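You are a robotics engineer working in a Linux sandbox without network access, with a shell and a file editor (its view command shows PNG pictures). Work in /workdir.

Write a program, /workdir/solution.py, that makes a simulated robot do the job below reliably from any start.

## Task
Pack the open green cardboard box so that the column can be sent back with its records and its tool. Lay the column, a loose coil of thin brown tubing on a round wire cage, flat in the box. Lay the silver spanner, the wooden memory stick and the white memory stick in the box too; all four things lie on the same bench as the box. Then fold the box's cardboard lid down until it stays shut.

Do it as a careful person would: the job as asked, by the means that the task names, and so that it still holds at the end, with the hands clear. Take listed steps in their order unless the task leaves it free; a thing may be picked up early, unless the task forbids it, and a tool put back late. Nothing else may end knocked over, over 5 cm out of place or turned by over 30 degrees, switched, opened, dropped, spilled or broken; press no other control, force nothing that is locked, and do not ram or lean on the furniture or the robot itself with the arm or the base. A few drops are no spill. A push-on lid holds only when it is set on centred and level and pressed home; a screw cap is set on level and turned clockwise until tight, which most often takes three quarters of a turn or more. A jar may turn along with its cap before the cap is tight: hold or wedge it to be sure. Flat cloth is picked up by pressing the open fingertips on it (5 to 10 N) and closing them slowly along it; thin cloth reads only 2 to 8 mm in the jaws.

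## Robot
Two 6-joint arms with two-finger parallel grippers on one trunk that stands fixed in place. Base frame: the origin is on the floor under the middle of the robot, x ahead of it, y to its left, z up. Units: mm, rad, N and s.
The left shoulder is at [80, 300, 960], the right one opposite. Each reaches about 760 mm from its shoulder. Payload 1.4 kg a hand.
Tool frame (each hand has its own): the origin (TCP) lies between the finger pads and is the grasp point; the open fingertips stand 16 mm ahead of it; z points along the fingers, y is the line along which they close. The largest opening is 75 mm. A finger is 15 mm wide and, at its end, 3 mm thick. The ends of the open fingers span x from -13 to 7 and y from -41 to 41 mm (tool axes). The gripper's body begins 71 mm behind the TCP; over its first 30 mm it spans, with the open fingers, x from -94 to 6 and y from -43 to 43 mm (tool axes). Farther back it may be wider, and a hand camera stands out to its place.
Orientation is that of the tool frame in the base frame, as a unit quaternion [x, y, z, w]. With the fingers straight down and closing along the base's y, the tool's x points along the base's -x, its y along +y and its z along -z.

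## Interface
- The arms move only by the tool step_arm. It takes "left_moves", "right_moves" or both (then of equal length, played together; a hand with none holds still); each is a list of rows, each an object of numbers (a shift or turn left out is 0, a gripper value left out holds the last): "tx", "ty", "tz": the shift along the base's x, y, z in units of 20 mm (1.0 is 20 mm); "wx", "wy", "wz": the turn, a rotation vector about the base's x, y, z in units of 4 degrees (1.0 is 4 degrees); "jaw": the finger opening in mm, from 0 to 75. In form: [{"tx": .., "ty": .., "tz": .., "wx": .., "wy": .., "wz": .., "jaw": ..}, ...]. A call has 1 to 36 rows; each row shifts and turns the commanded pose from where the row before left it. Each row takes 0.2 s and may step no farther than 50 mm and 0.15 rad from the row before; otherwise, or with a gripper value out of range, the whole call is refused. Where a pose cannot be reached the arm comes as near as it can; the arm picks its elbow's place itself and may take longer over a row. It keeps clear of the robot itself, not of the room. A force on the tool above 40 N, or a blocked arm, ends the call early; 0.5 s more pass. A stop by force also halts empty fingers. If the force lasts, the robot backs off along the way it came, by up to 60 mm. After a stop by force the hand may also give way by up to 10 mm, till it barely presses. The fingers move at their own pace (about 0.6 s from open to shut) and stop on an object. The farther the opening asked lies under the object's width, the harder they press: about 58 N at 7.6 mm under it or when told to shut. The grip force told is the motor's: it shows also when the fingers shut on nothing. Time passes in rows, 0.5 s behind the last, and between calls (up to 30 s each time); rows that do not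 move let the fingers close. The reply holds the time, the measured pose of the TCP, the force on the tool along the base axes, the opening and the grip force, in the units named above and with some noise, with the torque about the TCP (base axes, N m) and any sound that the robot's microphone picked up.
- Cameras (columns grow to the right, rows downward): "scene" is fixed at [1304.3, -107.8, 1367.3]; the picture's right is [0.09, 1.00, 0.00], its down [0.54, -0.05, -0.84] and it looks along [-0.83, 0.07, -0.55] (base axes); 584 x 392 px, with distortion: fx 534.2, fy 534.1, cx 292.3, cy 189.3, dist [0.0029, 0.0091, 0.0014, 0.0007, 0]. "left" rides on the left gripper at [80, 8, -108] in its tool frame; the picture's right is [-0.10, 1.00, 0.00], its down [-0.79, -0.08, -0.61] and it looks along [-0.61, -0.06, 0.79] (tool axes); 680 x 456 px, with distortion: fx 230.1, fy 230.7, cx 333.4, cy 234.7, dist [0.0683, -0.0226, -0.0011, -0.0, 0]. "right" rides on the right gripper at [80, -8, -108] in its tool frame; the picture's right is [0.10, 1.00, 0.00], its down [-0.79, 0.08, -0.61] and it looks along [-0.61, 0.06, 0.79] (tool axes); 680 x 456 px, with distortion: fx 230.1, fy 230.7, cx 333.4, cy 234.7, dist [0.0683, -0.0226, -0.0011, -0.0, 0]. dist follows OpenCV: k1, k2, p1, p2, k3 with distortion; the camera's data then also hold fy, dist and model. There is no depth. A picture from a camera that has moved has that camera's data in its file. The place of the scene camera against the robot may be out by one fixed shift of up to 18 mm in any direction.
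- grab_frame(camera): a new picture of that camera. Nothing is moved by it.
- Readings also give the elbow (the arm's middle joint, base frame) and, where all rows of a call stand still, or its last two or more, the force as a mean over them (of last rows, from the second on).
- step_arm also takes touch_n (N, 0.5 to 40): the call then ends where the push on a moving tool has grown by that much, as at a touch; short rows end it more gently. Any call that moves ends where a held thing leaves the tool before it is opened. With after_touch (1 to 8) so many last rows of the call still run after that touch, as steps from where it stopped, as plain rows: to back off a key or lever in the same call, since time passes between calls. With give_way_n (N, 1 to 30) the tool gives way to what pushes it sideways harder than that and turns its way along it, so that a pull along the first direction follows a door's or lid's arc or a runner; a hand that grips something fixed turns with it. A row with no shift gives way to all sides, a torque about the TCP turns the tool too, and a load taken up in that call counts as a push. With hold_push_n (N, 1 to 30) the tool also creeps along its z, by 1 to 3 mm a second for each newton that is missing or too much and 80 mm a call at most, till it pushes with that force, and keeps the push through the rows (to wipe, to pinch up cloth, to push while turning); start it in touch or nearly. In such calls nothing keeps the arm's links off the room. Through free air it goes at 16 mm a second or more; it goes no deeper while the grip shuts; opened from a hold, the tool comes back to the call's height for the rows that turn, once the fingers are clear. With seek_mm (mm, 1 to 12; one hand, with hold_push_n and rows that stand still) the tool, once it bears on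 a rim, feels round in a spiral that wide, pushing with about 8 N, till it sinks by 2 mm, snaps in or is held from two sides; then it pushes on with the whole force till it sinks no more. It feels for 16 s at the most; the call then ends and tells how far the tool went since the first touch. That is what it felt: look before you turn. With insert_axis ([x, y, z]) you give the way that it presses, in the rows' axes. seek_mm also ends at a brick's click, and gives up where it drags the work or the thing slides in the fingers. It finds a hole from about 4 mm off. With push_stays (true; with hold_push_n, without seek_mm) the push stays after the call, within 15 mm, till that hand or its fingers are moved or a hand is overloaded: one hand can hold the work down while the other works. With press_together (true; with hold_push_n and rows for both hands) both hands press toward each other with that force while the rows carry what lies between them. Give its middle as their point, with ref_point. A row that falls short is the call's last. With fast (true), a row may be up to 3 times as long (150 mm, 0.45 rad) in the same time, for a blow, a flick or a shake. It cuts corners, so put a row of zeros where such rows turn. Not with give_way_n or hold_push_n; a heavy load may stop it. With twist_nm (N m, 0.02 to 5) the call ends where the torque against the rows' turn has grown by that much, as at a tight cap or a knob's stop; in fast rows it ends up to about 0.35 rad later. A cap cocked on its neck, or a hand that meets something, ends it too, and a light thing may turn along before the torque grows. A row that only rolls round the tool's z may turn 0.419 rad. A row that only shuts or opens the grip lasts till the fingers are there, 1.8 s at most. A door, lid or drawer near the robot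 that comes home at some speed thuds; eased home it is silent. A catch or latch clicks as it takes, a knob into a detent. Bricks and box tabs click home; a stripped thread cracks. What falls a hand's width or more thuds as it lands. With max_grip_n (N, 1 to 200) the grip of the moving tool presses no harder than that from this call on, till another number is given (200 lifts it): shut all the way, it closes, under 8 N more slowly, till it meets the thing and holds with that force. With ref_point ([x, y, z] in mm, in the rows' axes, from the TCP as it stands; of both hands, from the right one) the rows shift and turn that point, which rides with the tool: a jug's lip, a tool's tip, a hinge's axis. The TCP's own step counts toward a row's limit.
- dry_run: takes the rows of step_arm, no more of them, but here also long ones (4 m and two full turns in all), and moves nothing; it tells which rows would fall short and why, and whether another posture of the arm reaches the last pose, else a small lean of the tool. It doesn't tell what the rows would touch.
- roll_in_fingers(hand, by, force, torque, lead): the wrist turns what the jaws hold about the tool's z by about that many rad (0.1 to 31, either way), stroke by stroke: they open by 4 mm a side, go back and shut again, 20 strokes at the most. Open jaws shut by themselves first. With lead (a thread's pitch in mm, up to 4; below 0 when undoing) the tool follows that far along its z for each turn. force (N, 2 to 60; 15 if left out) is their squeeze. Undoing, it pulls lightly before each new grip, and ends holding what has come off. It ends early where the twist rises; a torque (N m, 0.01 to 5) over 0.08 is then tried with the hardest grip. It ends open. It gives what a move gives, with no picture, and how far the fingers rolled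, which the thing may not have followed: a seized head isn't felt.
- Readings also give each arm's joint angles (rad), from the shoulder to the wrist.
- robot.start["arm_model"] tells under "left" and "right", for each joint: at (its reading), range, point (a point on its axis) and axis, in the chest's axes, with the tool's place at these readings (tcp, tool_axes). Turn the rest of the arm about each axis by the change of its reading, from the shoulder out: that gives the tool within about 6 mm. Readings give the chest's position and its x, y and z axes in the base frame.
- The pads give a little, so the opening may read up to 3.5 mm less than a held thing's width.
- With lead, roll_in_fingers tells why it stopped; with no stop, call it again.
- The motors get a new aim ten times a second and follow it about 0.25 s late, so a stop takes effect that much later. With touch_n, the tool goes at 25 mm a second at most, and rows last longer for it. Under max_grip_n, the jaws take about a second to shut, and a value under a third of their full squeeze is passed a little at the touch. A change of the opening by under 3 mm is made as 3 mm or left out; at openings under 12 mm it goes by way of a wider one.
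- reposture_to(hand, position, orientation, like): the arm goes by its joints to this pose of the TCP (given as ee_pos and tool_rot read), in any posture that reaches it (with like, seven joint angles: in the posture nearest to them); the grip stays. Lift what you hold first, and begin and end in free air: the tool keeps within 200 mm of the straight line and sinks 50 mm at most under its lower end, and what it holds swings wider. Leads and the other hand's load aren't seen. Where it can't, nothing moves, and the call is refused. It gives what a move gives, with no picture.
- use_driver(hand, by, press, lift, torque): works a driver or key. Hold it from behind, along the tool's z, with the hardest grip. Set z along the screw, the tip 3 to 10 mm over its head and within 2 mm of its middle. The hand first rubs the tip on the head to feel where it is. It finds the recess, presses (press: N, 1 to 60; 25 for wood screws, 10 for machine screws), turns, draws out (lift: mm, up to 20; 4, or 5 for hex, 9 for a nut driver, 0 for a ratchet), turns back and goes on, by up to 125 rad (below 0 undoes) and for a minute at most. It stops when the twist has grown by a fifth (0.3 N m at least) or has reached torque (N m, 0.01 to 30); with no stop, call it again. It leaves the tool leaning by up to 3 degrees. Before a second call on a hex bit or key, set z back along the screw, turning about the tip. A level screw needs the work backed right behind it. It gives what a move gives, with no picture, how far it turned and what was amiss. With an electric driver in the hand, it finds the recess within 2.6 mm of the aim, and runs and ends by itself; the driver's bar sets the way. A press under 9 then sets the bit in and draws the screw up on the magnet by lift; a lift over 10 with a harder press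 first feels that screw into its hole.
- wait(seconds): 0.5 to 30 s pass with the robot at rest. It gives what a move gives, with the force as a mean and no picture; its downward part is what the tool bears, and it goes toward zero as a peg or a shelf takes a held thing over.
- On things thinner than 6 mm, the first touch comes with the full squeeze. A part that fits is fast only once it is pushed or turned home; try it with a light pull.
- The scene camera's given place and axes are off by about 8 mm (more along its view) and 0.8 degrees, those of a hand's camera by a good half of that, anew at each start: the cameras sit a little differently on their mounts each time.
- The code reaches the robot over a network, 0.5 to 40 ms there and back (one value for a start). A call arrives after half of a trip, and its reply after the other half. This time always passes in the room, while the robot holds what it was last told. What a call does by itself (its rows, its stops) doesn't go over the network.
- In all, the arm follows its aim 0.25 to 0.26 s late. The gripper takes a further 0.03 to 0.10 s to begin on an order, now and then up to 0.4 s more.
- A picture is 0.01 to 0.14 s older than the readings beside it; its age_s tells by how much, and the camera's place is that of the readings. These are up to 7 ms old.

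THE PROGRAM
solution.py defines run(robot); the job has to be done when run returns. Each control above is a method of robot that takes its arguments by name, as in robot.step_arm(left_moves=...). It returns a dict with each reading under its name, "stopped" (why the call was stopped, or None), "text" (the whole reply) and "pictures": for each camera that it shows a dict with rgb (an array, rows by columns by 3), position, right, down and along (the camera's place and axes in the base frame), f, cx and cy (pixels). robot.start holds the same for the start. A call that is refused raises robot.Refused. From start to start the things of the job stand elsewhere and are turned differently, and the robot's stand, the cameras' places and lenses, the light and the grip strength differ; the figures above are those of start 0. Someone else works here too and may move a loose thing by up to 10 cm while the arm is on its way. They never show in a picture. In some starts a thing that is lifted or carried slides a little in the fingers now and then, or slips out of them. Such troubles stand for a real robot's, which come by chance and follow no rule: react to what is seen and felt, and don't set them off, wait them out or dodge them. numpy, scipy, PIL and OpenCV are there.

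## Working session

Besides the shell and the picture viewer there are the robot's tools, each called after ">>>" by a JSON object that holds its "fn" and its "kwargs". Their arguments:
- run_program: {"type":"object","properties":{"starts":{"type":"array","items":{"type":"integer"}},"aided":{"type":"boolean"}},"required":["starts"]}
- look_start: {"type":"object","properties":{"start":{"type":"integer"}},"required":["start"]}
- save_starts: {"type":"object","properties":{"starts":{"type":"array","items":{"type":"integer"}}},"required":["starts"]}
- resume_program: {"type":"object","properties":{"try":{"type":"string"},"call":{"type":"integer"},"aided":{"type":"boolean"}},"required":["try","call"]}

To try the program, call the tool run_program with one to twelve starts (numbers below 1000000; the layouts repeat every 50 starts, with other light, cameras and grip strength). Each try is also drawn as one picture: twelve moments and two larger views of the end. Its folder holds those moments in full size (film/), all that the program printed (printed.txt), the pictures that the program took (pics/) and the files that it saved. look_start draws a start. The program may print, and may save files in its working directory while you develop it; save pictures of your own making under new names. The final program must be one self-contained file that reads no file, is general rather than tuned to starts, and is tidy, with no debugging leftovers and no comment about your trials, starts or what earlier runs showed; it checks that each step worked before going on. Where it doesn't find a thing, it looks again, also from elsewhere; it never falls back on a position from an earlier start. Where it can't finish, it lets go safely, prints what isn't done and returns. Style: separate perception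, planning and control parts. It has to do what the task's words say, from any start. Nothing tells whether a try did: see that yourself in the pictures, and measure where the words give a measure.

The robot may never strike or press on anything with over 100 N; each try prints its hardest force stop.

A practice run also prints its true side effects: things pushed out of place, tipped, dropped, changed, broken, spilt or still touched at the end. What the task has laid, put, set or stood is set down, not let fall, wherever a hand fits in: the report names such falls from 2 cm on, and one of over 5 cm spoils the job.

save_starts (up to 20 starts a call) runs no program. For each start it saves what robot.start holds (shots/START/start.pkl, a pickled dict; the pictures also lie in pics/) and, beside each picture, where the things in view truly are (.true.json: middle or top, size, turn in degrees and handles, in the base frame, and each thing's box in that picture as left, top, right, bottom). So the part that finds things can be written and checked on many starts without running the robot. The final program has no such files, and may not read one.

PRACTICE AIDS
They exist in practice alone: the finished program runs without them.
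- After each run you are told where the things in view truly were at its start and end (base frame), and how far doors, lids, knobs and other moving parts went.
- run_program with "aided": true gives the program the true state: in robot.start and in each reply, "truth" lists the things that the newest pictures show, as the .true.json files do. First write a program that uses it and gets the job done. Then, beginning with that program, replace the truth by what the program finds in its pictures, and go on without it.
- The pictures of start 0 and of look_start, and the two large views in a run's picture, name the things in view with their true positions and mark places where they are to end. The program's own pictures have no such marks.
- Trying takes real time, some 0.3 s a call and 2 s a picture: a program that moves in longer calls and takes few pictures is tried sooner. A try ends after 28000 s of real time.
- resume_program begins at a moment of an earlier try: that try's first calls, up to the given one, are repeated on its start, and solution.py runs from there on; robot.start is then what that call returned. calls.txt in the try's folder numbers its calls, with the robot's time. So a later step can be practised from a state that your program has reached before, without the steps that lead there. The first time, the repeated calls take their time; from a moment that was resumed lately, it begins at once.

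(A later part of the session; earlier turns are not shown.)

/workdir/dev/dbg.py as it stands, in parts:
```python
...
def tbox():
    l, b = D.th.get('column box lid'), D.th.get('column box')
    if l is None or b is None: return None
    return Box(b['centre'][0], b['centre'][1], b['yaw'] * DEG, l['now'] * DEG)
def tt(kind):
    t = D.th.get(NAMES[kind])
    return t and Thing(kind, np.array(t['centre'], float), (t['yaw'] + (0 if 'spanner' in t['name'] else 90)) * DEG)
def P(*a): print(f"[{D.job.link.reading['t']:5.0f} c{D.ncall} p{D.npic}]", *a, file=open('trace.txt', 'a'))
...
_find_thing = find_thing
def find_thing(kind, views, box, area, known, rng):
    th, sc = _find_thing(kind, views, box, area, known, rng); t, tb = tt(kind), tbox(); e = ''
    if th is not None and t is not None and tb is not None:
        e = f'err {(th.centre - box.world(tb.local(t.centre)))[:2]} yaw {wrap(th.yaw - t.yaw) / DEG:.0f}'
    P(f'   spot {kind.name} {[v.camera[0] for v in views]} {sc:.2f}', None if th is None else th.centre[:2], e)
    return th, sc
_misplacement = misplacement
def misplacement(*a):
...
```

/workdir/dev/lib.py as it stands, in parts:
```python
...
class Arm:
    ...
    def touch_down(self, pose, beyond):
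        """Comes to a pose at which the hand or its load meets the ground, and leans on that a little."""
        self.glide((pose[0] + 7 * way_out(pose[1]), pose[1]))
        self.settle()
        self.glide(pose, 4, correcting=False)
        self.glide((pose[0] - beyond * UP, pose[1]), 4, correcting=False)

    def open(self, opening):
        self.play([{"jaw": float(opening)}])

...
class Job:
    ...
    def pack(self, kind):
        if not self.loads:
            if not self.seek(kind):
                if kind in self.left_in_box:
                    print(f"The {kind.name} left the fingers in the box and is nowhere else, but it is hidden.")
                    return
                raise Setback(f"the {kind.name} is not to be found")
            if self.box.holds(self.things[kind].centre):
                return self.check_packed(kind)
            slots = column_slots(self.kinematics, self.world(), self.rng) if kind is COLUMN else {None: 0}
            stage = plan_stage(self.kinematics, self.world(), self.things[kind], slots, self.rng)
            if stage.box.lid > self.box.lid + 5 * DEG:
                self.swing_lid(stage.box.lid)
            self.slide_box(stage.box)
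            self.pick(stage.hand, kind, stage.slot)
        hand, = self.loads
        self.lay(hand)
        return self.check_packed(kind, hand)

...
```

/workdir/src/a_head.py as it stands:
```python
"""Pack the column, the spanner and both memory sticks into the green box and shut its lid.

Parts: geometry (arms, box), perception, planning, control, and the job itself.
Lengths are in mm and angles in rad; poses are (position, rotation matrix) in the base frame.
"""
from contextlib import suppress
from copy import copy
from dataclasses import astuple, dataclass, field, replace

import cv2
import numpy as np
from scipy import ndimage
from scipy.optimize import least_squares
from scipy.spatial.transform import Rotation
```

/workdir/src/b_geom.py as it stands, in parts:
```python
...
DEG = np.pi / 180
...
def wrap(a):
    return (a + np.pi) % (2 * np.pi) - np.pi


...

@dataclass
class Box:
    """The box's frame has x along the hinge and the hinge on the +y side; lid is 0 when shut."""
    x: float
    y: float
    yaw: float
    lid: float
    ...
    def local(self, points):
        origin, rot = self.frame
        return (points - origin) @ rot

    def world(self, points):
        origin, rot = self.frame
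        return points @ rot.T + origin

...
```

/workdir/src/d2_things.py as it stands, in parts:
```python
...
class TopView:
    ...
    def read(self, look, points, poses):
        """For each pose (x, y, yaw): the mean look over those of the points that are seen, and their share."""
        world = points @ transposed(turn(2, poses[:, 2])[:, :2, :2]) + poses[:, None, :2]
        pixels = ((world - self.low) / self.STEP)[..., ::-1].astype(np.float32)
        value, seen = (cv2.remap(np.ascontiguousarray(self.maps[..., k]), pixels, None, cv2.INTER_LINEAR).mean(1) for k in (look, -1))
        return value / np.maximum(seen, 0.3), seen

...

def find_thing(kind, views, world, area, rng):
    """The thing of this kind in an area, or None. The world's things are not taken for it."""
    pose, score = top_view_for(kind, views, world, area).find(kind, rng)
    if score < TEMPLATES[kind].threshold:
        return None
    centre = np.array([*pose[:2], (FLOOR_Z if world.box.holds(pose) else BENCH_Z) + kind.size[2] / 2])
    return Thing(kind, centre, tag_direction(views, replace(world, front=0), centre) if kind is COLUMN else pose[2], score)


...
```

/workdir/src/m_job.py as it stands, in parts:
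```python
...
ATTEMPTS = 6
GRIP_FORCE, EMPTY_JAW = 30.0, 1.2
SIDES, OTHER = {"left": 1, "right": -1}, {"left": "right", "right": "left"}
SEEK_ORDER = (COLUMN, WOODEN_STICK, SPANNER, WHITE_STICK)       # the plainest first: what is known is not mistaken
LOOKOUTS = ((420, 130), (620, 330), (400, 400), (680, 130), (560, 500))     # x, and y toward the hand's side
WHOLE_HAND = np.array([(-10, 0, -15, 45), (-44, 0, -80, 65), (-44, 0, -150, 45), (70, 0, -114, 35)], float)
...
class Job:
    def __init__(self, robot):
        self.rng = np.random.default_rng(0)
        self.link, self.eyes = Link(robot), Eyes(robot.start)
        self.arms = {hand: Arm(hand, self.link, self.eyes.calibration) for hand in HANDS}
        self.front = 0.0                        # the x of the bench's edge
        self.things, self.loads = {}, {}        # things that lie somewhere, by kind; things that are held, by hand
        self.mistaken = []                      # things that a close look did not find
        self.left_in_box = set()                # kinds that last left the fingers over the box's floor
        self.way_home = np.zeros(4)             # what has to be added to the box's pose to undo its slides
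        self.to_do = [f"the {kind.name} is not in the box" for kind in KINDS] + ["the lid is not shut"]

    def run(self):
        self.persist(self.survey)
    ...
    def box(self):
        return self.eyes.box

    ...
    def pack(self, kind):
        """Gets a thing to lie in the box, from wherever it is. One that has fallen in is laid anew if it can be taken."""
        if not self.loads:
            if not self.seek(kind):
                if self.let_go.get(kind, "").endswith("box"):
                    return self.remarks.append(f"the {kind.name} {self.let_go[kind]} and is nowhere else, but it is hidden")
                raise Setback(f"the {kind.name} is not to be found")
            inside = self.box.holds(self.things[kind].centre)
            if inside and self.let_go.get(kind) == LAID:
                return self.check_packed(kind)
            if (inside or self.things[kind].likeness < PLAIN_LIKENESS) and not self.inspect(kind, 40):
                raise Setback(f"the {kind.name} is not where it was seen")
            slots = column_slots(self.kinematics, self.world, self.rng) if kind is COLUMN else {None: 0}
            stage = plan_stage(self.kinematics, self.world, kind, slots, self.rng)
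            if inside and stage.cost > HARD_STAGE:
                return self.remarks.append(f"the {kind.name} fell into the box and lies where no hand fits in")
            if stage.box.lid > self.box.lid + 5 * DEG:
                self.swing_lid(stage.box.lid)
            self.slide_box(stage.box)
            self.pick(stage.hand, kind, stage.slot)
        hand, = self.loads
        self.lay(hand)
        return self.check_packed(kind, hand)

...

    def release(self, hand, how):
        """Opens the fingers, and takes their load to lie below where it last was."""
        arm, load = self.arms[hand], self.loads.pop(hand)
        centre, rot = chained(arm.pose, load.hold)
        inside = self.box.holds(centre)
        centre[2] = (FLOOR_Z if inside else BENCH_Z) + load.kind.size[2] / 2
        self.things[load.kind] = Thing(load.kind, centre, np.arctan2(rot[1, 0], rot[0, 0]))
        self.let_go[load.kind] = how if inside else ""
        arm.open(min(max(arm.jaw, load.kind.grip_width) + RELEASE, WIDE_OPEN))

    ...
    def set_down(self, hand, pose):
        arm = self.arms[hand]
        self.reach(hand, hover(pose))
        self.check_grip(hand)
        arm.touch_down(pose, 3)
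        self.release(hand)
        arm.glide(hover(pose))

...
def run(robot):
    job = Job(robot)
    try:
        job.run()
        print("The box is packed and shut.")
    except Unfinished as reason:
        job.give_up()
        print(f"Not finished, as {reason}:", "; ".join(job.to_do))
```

```bash
cd /workdir; cat > /tmp/e7.py <<'EOF'
import sys
sys.path.insert(0,'/workdir/dev'); from ed import *
f='m_job.py'
sub(f,'''GRIP_FORCE, EMPTY_JAW = 30.0, 1.2
''','''GRIP_FORCE, EMPTY_JAW = 30.0, 1.2
PLAIN_LIKENESS = 0.58                   # what is seen less plainly gets a close look before the box is moved for it
HOPELESS = 70.0                         # the cost of a stage from which on the hand does not fit in
''')
sub(f,'''        self.left_in_box = set()                # kinds that last left the fingers over the box's floor
''','''        self.left_in_box = {}                   # for kinds that last left the fingers inside the box: whether they were set down
''')
sub(f,'''["the lid is not shut"]
''','''["the lid is not shut"]
        self.remarks = []
''')
sub(f,'''                if self.let_go.get(kind, "").endswith("box"):
                    return self.remarks.append(f"the {kind.name} {self.let_go[kind]} and is nowhere else, but it is hidden")
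''','''                if kind in self.left_in_box:
                    return self.remarks.append(f"The {kind.name} went into the box and is nowhere else, but it is hidden.")
''')
sub(f,'''self.let_go.get(kind) == LAID:''','''self.left_in_box.get(kind):''')
sub(f,'''stage.cost > HARD_STAGE:
                return self.remarks.append(f"the {kind.name} fell into the box and lies where no hand fits in")''',
'''stage.cost > HOPELESS:
                return self.remarks.append(f"The {kind.name} fell into the box and lies where no hand fits in.")''')
sub(f,'''    def release(self, hand, how):''','''    def release(self, hand, set_down=False):''')
sub(f,'''        self.let_go[load.kind] = how if inside else ""
''','''        self.left_in_box.pop(load.kind, None)
        if inside:
            self.left_in_box[load.kind] = set_down
''')
sub(f,'''        arm.touch_down(pose, 3)
        self.release(hand)
''','''        arm.touch_down(pose, 3)
        self.release(hand, set_down=arm.jaw > EMPTY_JAW)
''')
sub(f,'''        print("The box is packed and shut.")''','''        print("The box is packed and shut.", *job.remarks)''')
sub('a_head.py','dataclass, field, replace','dataclass, replace')
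sub('b_geom.py','\n\n\n\n@dataclass\nclass World','\n\n\n@dataclass\nclass World')
s=open('/workdir/dev/dbg.py').read()
old=s[s.index('def find_thing(kind, views, box'):s.index('_misplacement =')]
new='''def find_thing(kind, views, world, area, rng):
    th = _find_thing(kind, views, world, area, rng); t, tb = tt(kind), tbox(); e = ''
    if th is not None and t is not None and tb is not None:
        e = f'err {(th.centre - world.box.world(tb.local(t.centre)))[:2]} yaw {wrap(th.yaw - t.yaw) / DEG:.0f}'
    P(f'   spot {kind.name} {[v.camera[0] for v in views]} {th.likeness if th else 0:.2f}', None if th is None else th.centre[:2], e)
    return th
'''
s=s.replace(old,new)
open('/workdir/dev/dbg.py','w').write(s)
EOF
python /tmp/e7.py; grep -n "field(" src/*.py; dev/build.sh dev/dbg.py; python -c "import ast;ast.parse(open('solution.py').read())"; cat dev/feas.py | head -30; cat src/d1_track.py
```

```text
from lib import *
from truth import *
import time,sys
NAMES={COLUMN:'capillary column',SPANNER:'10 mm spanner',WOODEN_STICK:'wooden memory stick',WHITE_STICK:'white memory stick'}
def true_world(th):
    l=th['column box lid']; 
    b=th.get('column box')
    if b is None:
        yaw=np.arctan2(-l['axis'][1],-l['axis'][0]); c=np.array(l['pivot'][:2])-107.5*np.array([-np.sin(yaw),np.cos(yaw)])
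    else: yaw=b['yaw']*DEG;c=b['centre']
    box=Box(c[0],c[1],yaw,l['now']*DEG)
    T={k:Thing(k,np.array(th[n]['centre'],float),(th[n]['yaw']+(0 if 'spanner' in n else 90))*DEG) for k,n in NAMES.items() if n in th}
    return box,T
def kins(d): return {h:Kinematics(d['arm_model'][h],np.array(d['chest position'])) for h in HANDS}
def cem(cost,lo,hi,rng,n=1500,it=10,n0=20000):
    X=rng.uniform(lo,hi,(n0,len(lo)));c=cost(X)
    for i in range(it):
        k=np.argsort(c)[:60];X,c=X[k],c[k]
        Y=np.clip(X[rng.integers(len(X),size=n)]+rng.normal(size=(n,len(lo)))*(hi-lo)*0.12*0.75**i*(rng.random((n,len(lo)))<.6),lo,hi)
        X=np.vstack([X,Y]);c=np.r_[c,cost(Y)]
    k=np.argmin(c);return X[k],c[k]
def col_eval(kin,box,col,X,detail=False):
    # pick: heading, side, pitch ; place: bx,by,heading,dp,dr
    side=np.sign(X[:,1]+1e-9)
    R=tool_rotation(X[:,0],X[:,2]); yv=R[:,:,1]
    p=col.centre+side[:,None]*74*yv+[0,0,2]
    inv=transposed(R); oc=rotate(inv,col.centre-p); oR=inv
    Ro=turn(2,X[:,5])@turn(0,X[:,7])@turn(1,X[:,6])@turn(2,-X[:,0])
    c=box.world(np.c_[X[:,3],X[:,4],0*X[:,3]]); c[:,2]=FLOOR_Z+17+84*np.sqrt(1-Ro[:,2,2]**2)
    R2=Ro@R; p2=c-rotate(R2,oc)
# ======================================================================================
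# Perception: where cameras, hands and box truly are
# ======================================================================================

class Calibration:
    """An iterated Kalman filter over the cameras' mounts, the arms' errors and the box's pose."""

    MOUNT = {"scene": slice(0, 6), "left": slice(6, 12), "right": slice(12, 18)}
    ARM = {"left": slice(18, 27), "right": slice(27, 36)}   # the joints' zero errors, then the TCP's error at the start
    BOX, SLACK = slice(36, 40), slice(40, 46)               # the slack is one picture's own error of pose
    AT_REST, ANYWHERE = np.array([0.3, 0.3, 0.1 * DEG, 0.3 * DEG]), np.array([40, 40, 10 * DEG, 15 * DEG])
    POSTURE = np.array([*np.array([0.05, 0.08, 0.08, 0.15, 0.1, 0.1]) * DEG, 0.3, 0.3, 0.3])     # change from picture to picture

    def __init__(self, start):
        chest = np.array(start["chest position"])
        self.nominal = {hand: Kinematics(start["arm_model"][hand], chest) for hand in HANDS}
        self.first_poses = {hand: read_pose(start, hand) for hand in HANDS}
        self.first_angles = {hand: self.nominal[hand].inverse(*self.first_poses[hand])[0] for hand in HANDS}
        self.mounts = {hand: chained(inverted(self.first_poses[hand]), told_pose(start["pictures"][hand])) for hand in HANDS}
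        mount, arm = [3, 3, 5.5] + [0.4 * DEG] * 3, [*np.array([0.6, 0.6, 0.7, 3.5, 2, 2.5]) * DEG, 5, 7, 3]
        self.mean = np.zeros(46)
        self.cov = np.diag(np.r_[[12] * 3, [0.9 * DEG] * 3, mount, mount, arm, arm, np.ones(10)] ** 2)

    @property
    def box(self):
        return Box(*self.mean[self.BOX])

    def offsets(self, hand):
        """True angles less read ones."""
        return self.mean[self.ARM[hand]][:6]

    def base_shift(self, hand, state):
        errors = state[self.ARM[hand]]
        return self.first_poses[hand][0] + errors[6:] - self.nominal[hand].forward(self.first_angles[hand] + errors[:6])[0]

    def kinematics(self, hand):
        """The arm as it truly stands; it goes with true angles."""
        true = copy(self.nominal[hand])
        true.base = true.base + self.base_shift(hand, self.mean)
        true.low, true.high = true.low + self.offsets(hand), true.high + self.offsets(hand)
        return true

    def tool_pose(self, hand, read_angles, state):
        p, rot = self.nominal[hand].forward(read_angles + state[self.ARM[hand]][:6])
        return p + self.base_shift(hand, state), rot

    def mount(self, hand, state):
        return shifted(self.mounts[hand], state[self.MOUNT[hand]])

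    def camera_pose(self, view, state=None):
        state, camera = self.mean if state is None else state, view.camera
        if camera == "scene":
            return shifted(view.told, state[self.MOUNT[camera]] + 0.3 * state[self.SLACK])
        return shifted(chained(self.tool_pose(camera, view.angles[camera], state), self.mount(camera, state)), state[self.SLACK])

    def doubt(self, hand, read_angles):
        """The standard error of the TCP's place relative to the box."""
        def place(state):
            return Box(*state[self.BOX]).local(self.tool_pose(hand, read_angles, state)[0])

        slopes = np.array([place(self.mean + step) - place(self.mean) for step in np.eye(len(self.mean)) * 1e-4]) / 1e-4
        return float(np.sqrt(np.trace(slopes.T @ self.cov @ slopes)))

    def fit(self, camera, mean, cov, measure, reaches):
        """Fits to what measure(state, reach) finds. Gives the result, its share of the outline and its surprise."""
        mean, cov = mean.copy(), cov.copy()
        mean[self.SLACK], cov[self.SLACK], cov[:, self.SLACK] = 0, 0, 0
        cov[self.SLACK, self.SLACK] = np.diag(np.repeat([0.7, 0.15 * DEG], 3) ** 2)
        prior, steps, state = np.linalg.inv(cov), np.diag(1e-2 * np.sqrt(np.diag(cov))), mean
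        used = np.r_[self.MOUNT[camera], self.ARM.get(camera, slice(0, 0)), self.BOX, self.SLACK]
        for reach in reaches:
            misses, expected = measure(state, reach)
            for _ in range(2):
                now = misses(state)
                slopes = np.zeros((len(now), len(state)))
                for k in used:
                    slopes[:, k] = (misses(state + steps[k]) - now) / steps[k, k]
                weights = 1 / (1 + (now / max(0.7, reach / 5)) ** 2) / max(1.3, reach / 6) ** 2
                info = prior + slopes.T * weights @ slopes
                state = state - np.linalg.solve(info, slopes.T @ (weights * now) + prior @ (state - mean))
        close = int(np.sum(np.abs(misses(state)) < 1))
        return Fit(state, np.linalg.inv(info), close, close / max(expected, 1), float((state - mean) @ prior @ (state - mean)))

    def fit_box(self, view, guess=None):
        """Fits to the box's outline: with the box at rest, or with the box anywhere near a guess."""
        mean, cov = self.mean.copy(), self.cov.copy()
        cov[self.BOX, self.BOX] += np.diag((self.AT_REST if guess is None else self.ANYWHERE) ** 2)
        if guess is not None:
            mean[self.BOX] = astuple(guess)
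        if view.camera in HANDS:
            cov[self.ARM[view.camera], self.ARM[view.camera]] += np.diag(self.POSTURE ** 2)

        def measure(state, reach):
            view.pose = self.camera_pose(view, state)
            edges = find_edges(view, Box(*state[self.BOX]), reach)
            return lambda s: edges.misses(view, self.camera_pose(view, s), Box(*s[self.BOX])), edges.expected

        return self.fit(view.camera, mean, cov, measure, (20, 10, 5, 3) if view.camera == "scene" else (45, 30, 15, 8, 4, 3))

    def fit_fingers(self, view):
        def measure(state, reach):
            points, pixels, normals, expected = find_fingers(view, self.mount(view.camera, state), reach)
            return lambda s: np.sum((view.project(points, self.mount(view.camera, s)) - pixels) * normals, -1), expected

        return self.fit(view.camera, self.mean, self.cov, measure, (25, 15, 8, 4, 2))

    def adopt(self, fit):
        self.mean, self.cov = fit.state.copy(), fit.cov
        self.mean[self.SLACK] = 0


@dataclass
class Fit:
    state: np.ndarray
    cov: np.ndarray
    count: int                          # points of the outline that were found where the fit puts them
    share: float
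    surprise: float                     # squared Mahalanobis distance from what was expected

    @property
    def good(self):
        return self.count >= 25 and self.share > 0.55 and self.surprise < 40
```

>>> {"fn": "run_program", "kwargs": {"starts": [14,15], "aided": true}}

```text
start 14: the program ran to its end; ended at 406 s after 302 calls; force stops 0; side effects: none; picture: runs/017_start14/film.png
truly, at the start (base frame, mm): capillary column middle [579.0, 309.0, 767.0], turned 117.0 degrees; column box top [572.0, -31.0, 753.0], turned 81.0 degrees; wooden memory stick middle [395.0, -245.0, 755.0], turned 172.0 degrees; white memory stick middle [421.0, -317.0, 754.0], turned 2.0 degrees; 10 mm spanner middle [589.0, -318.0, 753.0], turned -7.0 degrees; column box lid middle [484.0, -18.0, 955.0], turned to 79.9 degrees (shut 0.0, open 100.0); column box middle [572.0, -31.0, 799.0], turned 81.0 degrees; headspace cap middle [805.0, -260.0, 821.0], turned -90.0 degrees; headspace cap middle [805.0, -364.0, 821.0], turned -90.0 degrees; headspace cap middle [813.0, -312.0, 821.0], turned -90.0 degrees; headspace vial middle [805.0, -260.0, 787.0], turned -90.0 degrees; headspace vial middle [805.0, -364.0, 787.0], turned -90.0 degrees; headspace vial middle [813.0, -312.0, 787.0], turned -90.0 degrees; vial cap middle [804.0, -200.0, 782.0], turned -90.0 degrees; vial cap middle [804.0, -143.0, 782.0], turned -90.0 degrees
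truly, at the end (base frame, mm): column box lid middle [573.0, -31.0, 849.0], turned to -0.0 degrees (shut 0.0, open 100.0)
truly, parts that move: column box lid turns from 0 (shut) to 100 (open) degrees: 79.9 at the start, -0 to 94.9 on the way, -0 at the end; vortex switch turns from -10 (shut) to 10 (open) degrees: -10 at the start, -10 to -10 on the way, -10 at the end
Setback: the left arm is held up
Setback: the left arm is held up
The box is packed and shut.

start 15: the program ran to its end; ended at 391 s after 273 calls; force stops 0; side effects: none; picture: runs/017_start15/film.png
truly, at the start (base frame, mm): capillary column middle [514.0, 442.0, 767.0], turned -169.0 degrees; column box top [596.0, 44.0, 753.0], turned 173.0 degrees; wooden memory stick middle [448.0, -292.0, 755.0], turned 53.0 degrees; white memory stick middle [388.0, -212.0, 754.0], turned -101.0 degrees; 10 mm spanner middle [540.0, -306.0, 753.0], turned -119.0 degrees; column box lid middle [585.0, -44.0, 955.0], turned to 79.9 degrees (shut 0.0, open 100.0); column box middle [596.0, 44.0, 799.0], turned 173.0 degrees; headspace cap middle [805.0, -314.0, 821.0], turned -90.0 degrees; headspace vial middle [805.0, -314.0, 787.0], turned -90.0 degrees; headspace cap middle [813.0, -262.0, 821.0], turned -90.0 degrees; headspace cap middle [805.0, -210.0, 821.0], turned -90.0 degrees; headspace vial middle [813.0, -262.0, 787.0], turned -90.0 degrees; headspace vial middle [805.0, -210.0, 787.0], turned -90.0 degrees; lab beaker middle [815.0, -400.0, 797.0], turned -90.0 degrees; vial cap middle [804.0, -150.0, 782.0], turned -90.0 degrees
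truly, at the end (base frame, mm): capillary column middle [618.0, 36.0, 771.0], turned 133.0 degrees; white memory stick middle [480.0, -4.0, 758.0], turned -82.0 degrees; 10 mm spanner middle [504.0, 76.0, 757.0], turned 92.0 degrees; column box lid middle [595.0, 42.0, 849.0], turned to -0.0 degrees (shut 0.0, open 100.0); microfibre cloth middle [513.0, -762.0, 753.0], its own corners [[414.0, -660.0, 753.0], [409.0, -854.0, 753.0], [605.0, -861.0, 753.0], [610.0, -666.0, 754.0]], 100% lying open
truly, parts that move: column box lid turns from 0 (shut) to 100 (open) degrees: 79.9 at the start, -0 to 96.9 on the way, -0 at the end
The box is packed and shut.
```

```bash
cd /workdir; grep -v "   fit" runs/017_start14/trace.txt | cut -c1-200
```

```text
[    0 c0 p0] survey
[    3 c4 p3]    travel right p [ 338.2 -448.9  968.9] miss [-1.8  1.2 -1.1] F [6.2, -2.5, 2.1] jaw 75.0 clear 101 3s
[    8 c5 p3]    travel left p [490.4 197.5 936.2] miss [ 0.7  0.6 -1.1] F [-4.2, -1.3, 1.3] jaw 75.0 clear 50 5s
[   10 c8 p5]    travel left p [587.3 179.1 970.4] miss [-1.3 -0.8 -0.5] F [6.1, 2.3, -3.1] jaw 75.0 clear 49 2s
[   16 c11 p7]    travel left p [338.6 449.2 970.4] miss [-1.4 -0.8  0.4] F [4.5, 2.8, 1.5] jaw 75.0 clear 105 6s
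[   22 c12 p7]    travel right p [ 389.7 -220.6  935.8] miss [-1.2  0.1 -2.4] F [-1.7, -0.1, 0.0] jaw 75.0 clear 52 6s
[   24 c15 p9]    travel right p [ 543.8 -210.1  960.5] miss [ 1.6 -1.1  1.2] F [-3.8, 1.5, 0.7] jaw 75.0 clear 52 2s
[   30 c18 p11]    travel right p [ 340.9 -451.9  975.1] miss [ 0.8 -1.9  5.4] F [0.3, 0.6, -0.5] jaw 75.0 clear 105 6s
[   30 c19 p12]    spot column ['s', 'l', 'r', 'l', 'l', 'r', 'r'] 0.52 [577.7 316.8] err [0.6 3.9] yaw 0
[   30 c19 p12]    spot wooden memory stick ['s', 'l', 'r', 'l', 'l', 'r', 'r'] 0.76 [ 395.3 -242.1] err [-2.3  0.5] yaw 1
[   30 c19 p12]    spot spanner ['s', 'l', 'r', 'l', 'l', 'r', 'r'] 0.80 [ 589.4 -315.7] err [-2.9 -1.7] yaw -0
[   30 c19 p12]    spot white memory stick ['s', 'l', 'r', 'l', 'l', 'r', 'r'] 0.71 [ 422.2 -313.5] err [-2.1  0.8] yaw -1
[   30 c19 p12] pack column
[   30 c22 p15]    spot column ['s', 'l', 'r'] 0.60 [576.8 316.8] err [-0.3  3.5] yaw 3
[   30 c22 p15]    spot wooden memory stick ['s', 'l', 'r'] 0.69 [ 395.2 -240.3] err [-2.7  2. ] yaw -1
[   30 c22 p15]    spot spanner ['s', 'l', 'r'] 0.64 [ 590.2 -316. ] err [-2.3 -2.4] yaw -1
[   30 c22 p15]    spot white memory stick ['s', 'l', 'r'] 0.63 [ 422.8 -311.8] err [-1.7  2.3] yaw -0
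[   30 c22 p15]    plan_stage left (0.5, 1) 21
[   30 c22 p15] swing_lid 1.710422666954443
[   30 c22 p15]    plan_swing 2 [0.81, -1.0, 14.92, -0.52, 0.1, -0.14, 18.41, -1.0, 12.21, -0.47, -0.0, -0.0, 14.91]
[   30 c22 p15]    plan_swing 2 [-0.52, 1.0, 12.62, -2.76, 0.01, -0.0, 15.06, 1.0, 11.95, -2.66, 0.0, -0.0, 14.83]
[   73 c23 p15]    travel right p [ 448.6 -197.3  914.7] miss [-3.1  0.9 -5.7] F [-2.4, 0.5, 1.6] jaw 15.5 clear 21 43s
[   74 c26 p17]    travel right p [ 450.3 -197.8  917.1] miss [-1.8  0.5 -3.2] F [-3.6, 1.7, 0.7] jaw 15.5 clear 22 1s
[   80 c32 p17]    settle right p [ 439.8 -149.8  904.1] miss [ 1.6 -0.   0.8] F [4.1, -2.2, -2.1] jaw 15.5
[   84 c37 p18]    plan_legs 8 [('left', array([  54.9,  119.3, 1048.3]))]
[   84 c37 p18] slide_leg left [490.   10.  116.5  98. ]
[   90 c38 p18]    travel right p [ 341.2 -450.1  971.5] miss [ 1.1 -0.1  1.8] F [3.0, -1.6, 0.0] jaw 75.0 clear 103 6s
[   95 c39 p18]    travel left p [ 465.2   53.2 1049.3] miss [ 1.4 -1.  -3.3] F [-11.8, 2.6, -6.9] jaw 56.1 clear 23 5s
[   96 c42 p20]    travel left p [ 463.2   44.1 1047.2] miss [ 0.4 -1.5 -0.9] F [-7.1, 1.8, -4.6] jaw 56.1 clear 23 1s
[   96 c42 p20]    settle left p [ 463.2   44.1 1047.2] miss [ 0.4 -1.5 -0.9] F [-7.1, 1.8, -4.6] jaw 56.1
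[   99 c43 p20]    grip left p [ 462.9   43.5 1047.9] miss [ 0.1 -2.1 -0.4] F [4.8, -1.0, 5.6] jaw 1.6
[  107 c50 p20]    settle left p [ 357.8    6.3 1047.4] miss [-0.9  0.3 -0.9] F [6.4, -4.7, 2.7] jaw 1.6
[  108 c51 p20]    open left p [ 359.8    5.9 1051. ] miss [ 1.  -0.   2.9] F [-0.1, 0.5, 0.6] jaw 56.1
[  108 c52 p21] pick left column (0.5, 1)
[  108 c52 p21]    plan_transfer 0+5 grasp [18.6  7.8  0.2] 0.31 lay [50.8  7.9] [71.6  0.8 -5. ]
[  116 c54 p21]    travel left p [547.4 386.6 854.1] miss [ 1.1  0.3 -1.6] F [1.3, -0.7, 0.6] jaw 75.0 clear 62 8s
[  116 c56 p23]    spot column ['l'] 0.86 [580.9 317.9] err [-1.1  5.4] yaw 0
[  116 c56 p23]    plan_transfer 0+5 grasp [15.2  7.8 -0.1] 0.33 lay [50.9  8.2] [71.6  0.8 -5. ]
[  118 c57 p23]    travel left p [562.4 390.1 810.2] miss [2.3 1.2 1.4] F [-13.1, -2.6, 1.7] jaw 52.1 clear 28 2s
[  118 c59 p25]    is_there [-0.7 -0.9 -0. ]
[  122 c63 p25]    settle left p [561.7 388.  770. ] miss [ 0.  -0.7  1. ] F [2.0, 0.1, 0.7] jaw 52.1
[  124 c64 p25]    grip left p [561.8 389.2 768.9] miss [ 0.1  0.5 -0.1] F [-4.0, -0.8, 2.1] jaw 20.5
[  127 c66 p25] lay left
[  127 c67 p26]    plan_lay [50.9  8.2] [71.6  0.8 -5. ]
[  134 c69 p26]    travel left p [551.5  26.5 901.1] miss [-0.7 -0.5  1.3] F [5.4, -2.6, 1.7] jaw 20.5 clear 31 8s
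[  140 c76 p28]    travel left p [523.   15.3 831.9] miss [ 1.4 -1.2  6.2] F [2.1, -0.1, 2.2] jaw 20.5 clear 12 6s
[  141 c77 p28]    BIGMISS left p [529.3  10.8 830.9] miss [ 7.6 -5.2 16.6] F [-2.6, 1.7, 2.8] jaw 20.5
[  142 c78 p28] SETBACK the left arm is held up
[  142 c78 p28] recover
[  146 c81 p28] pack column
[  146 c81 p28] lay left
[  146 c82 p29]    plan_lay [50.9  8.2] [71.6  0.8 -5. ]
[  147 c83 p29]    travel left p [528.4  12.2 838.5] miss [-2.2  1.7 -6.3] F [-6.3, 3.9, 0.6] jaw 20.5 clear 17 2s
[  149 c87 p31]    BIGMISS left p [524.4  12.6 839.6] miss [ 1.9 -3.4 14.1] F [-0.6, -1.3, 4.8] jaw 20.5
[  149 c87 p31]    travel left p [524.4  12.6 839.6] miss [ 1.9 -3.4 14.1] F [-0.6, -1.3, 4.8] jaw 20.5 clear 14 2s
[  150 c88 p31]    BIGMISS left p [526.1  14.3 827.2] miss [ 3.6 -1.1 12.7] F [-18.1, 11.8, 2.5] jaw 20.5
[  152 c89 p31] SETBACK the left arm is held up
[  152 c89 p31] recover
[  155 c92 p31]    BIGMISS left p [535.1   9.  868.9] miss [ 3.2 -1.4 10.9] F [0.3, -0.3, 3.4] jaw 20.5
[  155 c92 p31] pack column
[  155 c92 p31] lay left
[  155 c93 p32]    plan_lay [51.   8.4] [84.3  1.9 -5.6]
[  156 c94 p32]    travel left p [530.5  11.9 854.4] miss [-1.3  1.1 -2.9] F [-14.1, 9.5, 0.6] jaw 20.5 clear 17 1s
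[  158 c97 p34]    BIGMISS left p [529.5  13.3 834.5] miss [ -5.5  -1.9 -11.7] F [9.3, -6.1, 1.2] jaw 20.5
[  160 c99 p34]    travel left p [529.6  28.6 829.5] miss [ 1.  -1.5  1.5] F [0.6, -0.4, 0.1] jaw 20.5 clear 12 4s
[  163 c102 p34]    BIGMISS left p [533.7  26.5 806.8] miss [ 4.6 -2.  11.9] F [0.3, 0.1, 3.8] jaw 20.5
[  165 c105 p34]    settle left p [530.2  28.6 798.6] miss [1.1 0.1 3.6] F [-2.3, 1.8, 4.0] jaw 20.5
[  167 c107 p34]    touch_down left p [533.2  26.6 799.6] miss [ 4.  -1.6 14.7] F [-7.1, 4.3, 5.6] jaw 20.5
[  168 c108 p34]    open left p [533.2  26.7 799.5] miss [ 4.  -1.5 14.6] F [-8.1, 5.8, 5.0] jaw 34.4
[  169 c109 p34]    BIGMISS left p [532.   27.7 807.5] miss [ 3.  -1.1 11.8] F [-5.1, 4.1, 4.2] jaw 34.4
[  170 c110 p34]    BIGMISS left p [523.6  33.5 809.2] miss [-5.1  3.9 -8.5] F [-6.3, 4.5, -0.2] jaw 34.4
[  171 c111 p34]    BIGMISS left p [525.3  32.1 817.3] miss [ -3.3   2.  -11. ] F [-6.5, 3.3, -1.7] jaw 34.4
[  174 c112 p34]    BIGMISS left p [526.7  13.7 872.8] miss [ -1.4  -1.5 -10.4] F [6.6, -5.2, 0.3] jaw 74.4
[  174 c112 p34]    travel left p [526.7  13.7 872.8] miss [ -1.4  -1.5 -10.4] F [6.6, -5.2, 0.3] jaw 74.4 clear 48 2s
[  174 c114 p36]    spot column ['l'] 0.90 [465.5  41.5] err [-0.8  0.7] yaw 0
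[  174 c114 p36] pack spanner
[  174 c117 p39]    spot wooden memory stick ['s', 'l', 'r'] 0.73 [ 396.7 -241.5] err [-2.9  0.4] yaw 0
[  174 c117 p39]    spot spanner ['s', 'l', 'r'] 0.64 [ 592.7 -316.5] err [-1.3 -2.6] yaw -1
[  174 c117 p39]    spot white memory stick ['s', 'l', 'r'] 0.63 [ 424.6 -311.3] err [-1.4  2.5] yaw -2
[  174 c117 p39]    plan_stage right None 14
[  174 c117 p39]    plan_legs 5 [('left', array([148.5, -59.3, 838. ])), ('right', array([ -86.1, -106. ,  838. ]))]
[  174 c117 p39] slide_leg left [485.3   7.6  88.8  90.5]
[  193 c118 p39]    travel left p [477.6 164.8 842.7] miss [-1.4 -2.6 -3.9] F [5.5, -2.6, -0.2] jaw 56.4 clear 23 19s
[  194 c121 p41]    travel left p [476.  165.9 835.5] miss [-0.9 -0.7 -2.6] F [1.4, -2.0, 0.0] jaw 56.4 clear 23 1s
[  195 c122 p41]    settle left p [476.3 166.9 836.5] miss [-0.6  0.3 -1.6] F [0.8, 0.1, -0.7] jaw 56.4
[  198 c123 p41]    grip left p [476.6 166.6 836.5] miss [-0.3 -0.  -1.5] F [3.9, -2.0, 0.7] jaw 2.8
[  203 c128 p41]    settle left p [547.  156.  837.9] miss [-0.7  1.3 -0.1] F [-9.3, 2.5, -0.3] jaw 2.8
[  204 c129 p41]    open left p [548.3 155.4 842.4] miss [0.6 0.7 4.4] F [-1.6, 0.2, 1.1] jaw 55.8
[  204 c130 p42] slide_leg right [480.3   7.6  61.3  90.5]
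[  209 c131 p42]    travel left p [340.4 451.2 976.4] miss [0.4 1.2 6.5] F [4.5, 1.4, 1.3] jaw 75.0 clear 102 5s
[  214 c132 p42]    travel right p [593.1 -78.8 840.5] miss [ 2.5  1.4 -0.3] F [-12.1, -2.6, 0.1] jaw 56.1 clear 23 5s
[  215 c135 p44]    travel right p [589.3 -78.  836.9] miss [-2.   0.1 -1.1] F [-9.6, -2.0, 0.1] jaw 56.1 clear 23 1s
[  216 c136 p44]    settle right p [591.7 -76.7 837.8] miss [ 0.3  1.4 -0.1] F [6.6, 0.6, 1.0] jaw 56.1
[  219 c137 p44]    grip right p [591.6 -76.7 834.9] miss [ 0.2  1.5 -3.1] F [8.9, 0.6, 2.3] jaw 2.8
[  227 c145 p44]    settle right p [ 531.4 -120.3  839.3] miss [-0.4 -1.4  1.3] F [-2.4, -1.6, -2.3] jaw 2.8
[  228 c146 p44]    open right p [ 532.4 -116.9  841.2] miss [0.4 1.9 3.3] F [-1.8, -0.3, -2.3] jaw 55.8
[  228 c147 p45] pick right spanner None
[  228 c147 p45]    plan_transfer 2+2 grasp [-6.7  9.1  0.1] -0.56 lay [-79.  -21.5] [135.1  -0.2   3.1]
[  233 c148 p45]    BIGMISS right p [ 587.4 -308.7  851.2] miss [10.5  3.1  3.8] F [-13.3, 0.5, -0.2] jaw 74.7
[  233 c148 p45]    travel right p [ 587.4 -308.7  851.2] miss [10.5  3.1  3.8] F [-13.3, 0.5, -0.2] jaw 74.7 clear 61 5s
[  233 c150 p47]    spot spanner ['r'] 0.81 [ 589.9 -317.7] err [-4.5 -2.6] yaw -0
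[  233 c150 p47]    plan_transfer 2+2 grasp [-6.7  9.4  0.1] -0.54 lay [-79.  -21.5] [135.   -0.2   3.1]
[  236 c151 p47]    BIGMISS right p [ 571.3 -313.8  794. ] miss [  0.2   1.5 -12.9] F [12.0, -0.7, -1.0] jaw 38.8
[  236 c151 p47]    travel right p [ 571.3 -313.8  794. ] miss [  0.2   1.5 -12.9] F [12.0, -0.7, -1.0] jaw 38.8 clear 24 3s
[  236 c153 p49]    is_there [-0.4  0.7 -0. ]
[  240 c156 p49]    BIGMISS right p [ 575.2 -315.3  785.8] miss [ 2.4 -0.4 12.4] F [0.8, -0.7, 2.1] jaw 38.8
[  242 c158 p49]    settle right p [ 572.5 -315.6  773.4] miss [-0.2 -0.7 -0.4] F [-12.4, 0.8, 1.6] jaw 38.8
[  243 c160 p49]    touch_down right p [ 574.2 -315.4  765.4] miss [ 1.2 -0.5  4.8] F [-2.4, 0.9, 0.2] jaw 38.8
[  245 c161 p49]    grip right p [ 574.1 -315.4  764.6] miss [ 1.1 -0.5  4. ] F [-4.0, 0.7, 1.3] jaw 10.2
[  248 c163 p49] lay right
[  248 c164 p50]    plan_lay [-79.  -21.5] [135.   -0.2   3.1]
[  255 c167 p50]    travel right p [467.9 -77.9 837. ] miss [-1.8 -1.4 -1.6] F [-4.4, -2.2, -0.2] jaw 10.2 clear 29 7s
[  257 c171 p52]    travel right p [478.6 -87.5 811.1] miss [2.6 1.1 0.7] F [-0.6, -0.1, 0.7] jaw 10.2 clear 9 3s
[  260 c173 p52]    settle right p [475.4 -87.6 778.7] miss [0.8 0.3 1.2] F [0.5, 1.3, 1.3] jaw 9.9
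[  261 c175 p52]    touch_down right p [474.7 -89.  771.4] miss [ 0.3 -1.3  3.8] F [2.9, 2.3, 3.4] jaw 9.9
[  262 c176 p52]    open right p [472.5 -90.5 771.6] miss [-1.9 -2.8  3.8] F [2.5, 0.4, 5.5] jaw 23.9
[  270 c181 p52]    travel right p [457.3 -70.9 875.1] miss [-1.8  0.6  0.7] F [1.5, 2.0, 0.1] jaw 74.7 clear 49 4s
[  270 c183 p54]    spot spanner ['r'] 0.98 [464.6 -76.5] err [1.6 2. ] yaw -1
[  270 c183 p54] pack wooden memory stick
[  270 c186 p57]    spot wooden memory stick ['s', 'l', 'r'] 0.86 [ 401.4 -228.2] err [ 3.1 15.2] yaw 179
[  270 c186 p57]    spot white memory stick ['s', 'l', 'r'] 0.62 [ 422.9 -313.8] err [-1.8  1.5] yaw -3
[  270 c186 p57]    plan_stage right None 3
[  270 c186 p57] pick right wooden memory stick None
[  270 c186 p57]    plan_transfer 1+2 grasp [80.8 18.6  0.4] -0.05 lay [24.  -1.6] [82.2 -1.2  0.3]
[  277 c187 p57]    travel right p [ 397.4 -215.3  849.5] miss [1. 2. 2.] F [5.6, 0.3, -0.4] jaw 74.7 clear 52 8s
[  277 c189 p59]    spot wooden memory stick ['r'] 0.97 [ 395.4 -244.4] err [-3.  -1.2] yaw 0
[  277 c189 p59]    plan_transfer 3+2 grasp [81.7 19.   4.9] -0.04 lay [19.9  0.7] [-114.1    0.9   -3.4]
[  280 c190 p59]    travel right p [ 395.  -245.4  805.1] miss [-1.9  1.3 -2.9] F [-6.5, -0.2, 1.9] jaw 44.6 clear 33 3s
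[  280 c192 p61]    is_there [-1.  -1.1 -0. ]
[  283 c195 p61]    settle right p [ 395.4 -244.5  774.9] miss [-0.4 -0.9 -0.2] F [-0.4, -0.9, 1.4] jaw 44.6
[  285 c197 p61]    touch_down right p [ 395.1 -243.9  767. ] miss [-0.6 -1.   4.9] F [-2.4, -2.4, 6.3] jaw 44.6
[  287 c198 p61]    grip right p [ 397.5 -243.6  766.5] miss [ 1.8 -0.7  4.6] F [-2.8, -0.9, 4.4] jaw 20.1
[  289 c200 p61] lay right
[  289 c201 p62]    plan_lay [19.9  0.7] [-114.1    0.9   -3.4]
[  295 c202 p62]    travel right p [510.1  11.4 837.8] miss [ 2.3  3.2 -1.2] F [-8.5, -5.7, -0.8] jaw 20.1 clear 46 6s
[  296 c205 p64]    travel right p [492.8  19.8 813.8] miss [1.7 0.1 1.8] F [4.8, 2.4, 1.7] jaw 20.1 clear 19 1s
[  301 c211 p64]    settle right p [491.4  22.2 777. ] miss [-0.4 -0.2 -2.3] F [8.6, 6.0, -1.6] jaw 20.1
[  303 c213 p64]    touch_down right p [491.3  21.9 774. ] miss [-0.7 -1.2  4.7] F [3.7, 1.3, 1.8] jaw 20.1
[  304 c214 p64]    open right p [490.8  23.  773.9] miss [-1.2 -0.1  4.6] F [3.3, 3.1, 1.1] jaw 35.3
[  309 c218 p64]    travel right p [504.3  25.8 860.3] miss [ 0.7 -0.7  0. ] F [6.7, 4.9, -1.0] jaw 75.0 clear 49 2s
[  309 c220 p66]    spot wooden memory stick ['r'] 0.99 [493.7  25.5] err [4.1 4.1] yaw 0
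[  309 c220 p66] pack white memory stick
[  309 c223 p69]    spot white memory stick ['s', 'l', 'r'] 0.65 [ 423.6 -314.2] err [-0.4  0.8] yaw -9
[  309 c223 p69]    plan_stage right None 1
[  309 c223 p69] pick right white memory stick None
[  309 c223 p69]    plan_transfer 0+0 grasp [-97.3   2.1   0.3] -0.02 lay [-110.4   25. ] [-133.7   -0.    -0.5]
[  319 c224 p69]    travel right p [ 405.9 -330.6  829.9] miss [-2.2  4.5  0.2] F [5.4, -0.1, 0.8] jaw 75.0 clear 59 10s
[  319 c226 p71]    spot white memory stick ['r'] 0.60 [ 418.2 -314.7] err [-6.1  0.4] yaw -1
[  319 c226 p71]    plan_transfer 0+0 grasp [-89.9   2.2  -0.3] -0.03 lay [-110.2   28. ] [-135.1    0.1   -0.3]
[  322 c227 p71]    travel right p [ 415.6 -317.   802.3] miss [-2.7  2.1 -4.1] F [-4.8, 1.8, 0.8] jaw 45.0 clear 33 3s
[  322 c229 p73]    is_there [ 1.7  2.8 -0. ]
[  325 c232 p73]    settle right p [ 420.4 -320.1  772.8] miss [ 0.3 -0.9 -0.4] F [-1.1, 0.7, 1.5] jaw 41.9
[  327 c234 p73]    touch_down right p [ 419.4 -320.   763.5] miss [-0.7 -0.7  3.1] F [-1.8, -0.3, 4.4] jaw 41.9
[  329 c235 p73]    grip right p [ 418.1 -320.   763.2] miss [-2.  -0.6  2.8] F [-0.5, 0.2, 4.8] jaw 18.3
[  331 c237 p73] lay right
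[  331 c238 p74]    plan_lay [-110.2   28. ] [-135.1    0.1   -0.3]
[  337 c239 p74]    travel right p [445.8 -71.7 841.3] miss [2.8 1.  1. ] F [-0.2, 0.0, 2.7] jaw 18.3 clear 37 6s
[  339 c243 p76]    travel right p [406.9 -78.1 807. ] miss [-1.7 -2.  -2.6] F [-4.0, -4.2, -0.4] jaw 18.3 clear 10 2s
[  343 c247 p76]    settle right p [407.8 -76.1 774.8] miss [-1.  -0.3 -1.6] F [-3.8, -3.1, 1.7] jaw 18.3
[  345 c249 p76]    touch_down right p [408.9 -75.6 770.1] miss [0.  0.1 3.7] F [0.6, -0.3, 3.0] jaw 18.3
[  346 c250 p76]    open right p [408.4 -75.6 770.4] miss [-0.5  0.1  3.9] F [-2.0, -0.5, 3.0] jaw 33.2
[  352 c254 p76]    travel right p [487.  -82.6 889.9] miss [ 0.2 -0.   2.1] F [-4.5, -4.2, -0.2] jaw 75.0 clear 49 3s
[  352 c256 p78]    spot white memory stick ['r'] 0.97 [405.7 -81.9] err [ 0.3 -0.6] yaw 1
[  352 c257 p79]    plan_legs 0 [('right', array([-148.5,  -64.1,  838. ]))]
[  352 c257 p79] slide_leg right [577.6 -29.4  82.   89.8]
[  356 c258 p79]    travel right p [ 469.4 -157.2  847.5] miss [-0.3  0.2 -1.1] F [8.1, 4.9, -0.9] jaw 57.4 clear 25 4s
[  357 c261 p81]    travel right p [ 468.7 -156.8  837.3] miss [-0.4  0.7 -0.7] F [4.7, 2.7, -1.0] jaw 57.4 clear 22 2s
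[  357 c261 p81]    settle right p [ 468.7 -156.8  837.3] miss [-0.4  0.7 -0.7] F [4.7, 2.7, -1.0] jaw 57.4
[  361 c262 p81]    grip right p [ 468.4 -157.1  837. ] miss [-0.7  0.4 -1. ] F [1.5, 0.8, -0.9] jaw 2.8
[  371 c271 p81]    settle right p [ 619.7 -185.7  838.2] miss [-0.7 -0.4  0.2] F [0.0, 1.8, -0.1] jaw 2.8
[  372 c272 p81]    open right p [ 626.7 -184.3  845.3] miss [6.1 1.  7.8] F [4.8, 2.1, 0.0] jaw 56.4
[  372 c274 p83] shut_lid
[  372 c275 p84] swing_lid 0.10471975511965978
[  372 c275 p84]    plan_swing 4 [-0.74, -0.37, 22.23, -0.16, -0.43, -0.68, 48.39, -0.37, 11.39, 0.49, -0.22, 0.06, 19.63]
[  372 c275 p84]    plan_swing 3 [0.39, 0.4, 14.45, -2.98, 0.31, 0.08, 25.88, 0.4, 12.44, -3.38, 0.23, -0.0, 19.76]
[  381 c278 p84]    travel right p [ 431.9 -197.2 1045.3] miss [ 1.4 -0.8  2. ] F [3.0, -2.0, 0.9] jaw 25.4 clear 26 9s
[  382 c281 p86]    travel right p [ 430.7 -197.4 1044.2] miss [ 0.3 -1.1  0.9] F [1.5, -0.9, 0.8] jaw 25.4 clear 26 1s
[  397 c295 p86]    settle right p [ 634.9 -178.2  868.9] miss [ 0.4 -0.1 -0.5] F [-10.5, 2.6, 3.4] jaw 19.2
[  400 c297 p86] HEARD thud
[  406 c301 p87]    travel right p [ 339.  -446.3  976.1] miss [-1.   3.8  6.1] F [0.3, 0.9, -0.2] jaw 75.0 clear 102 4s
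[  406 c302 p88] real 775s cpu 149s
```

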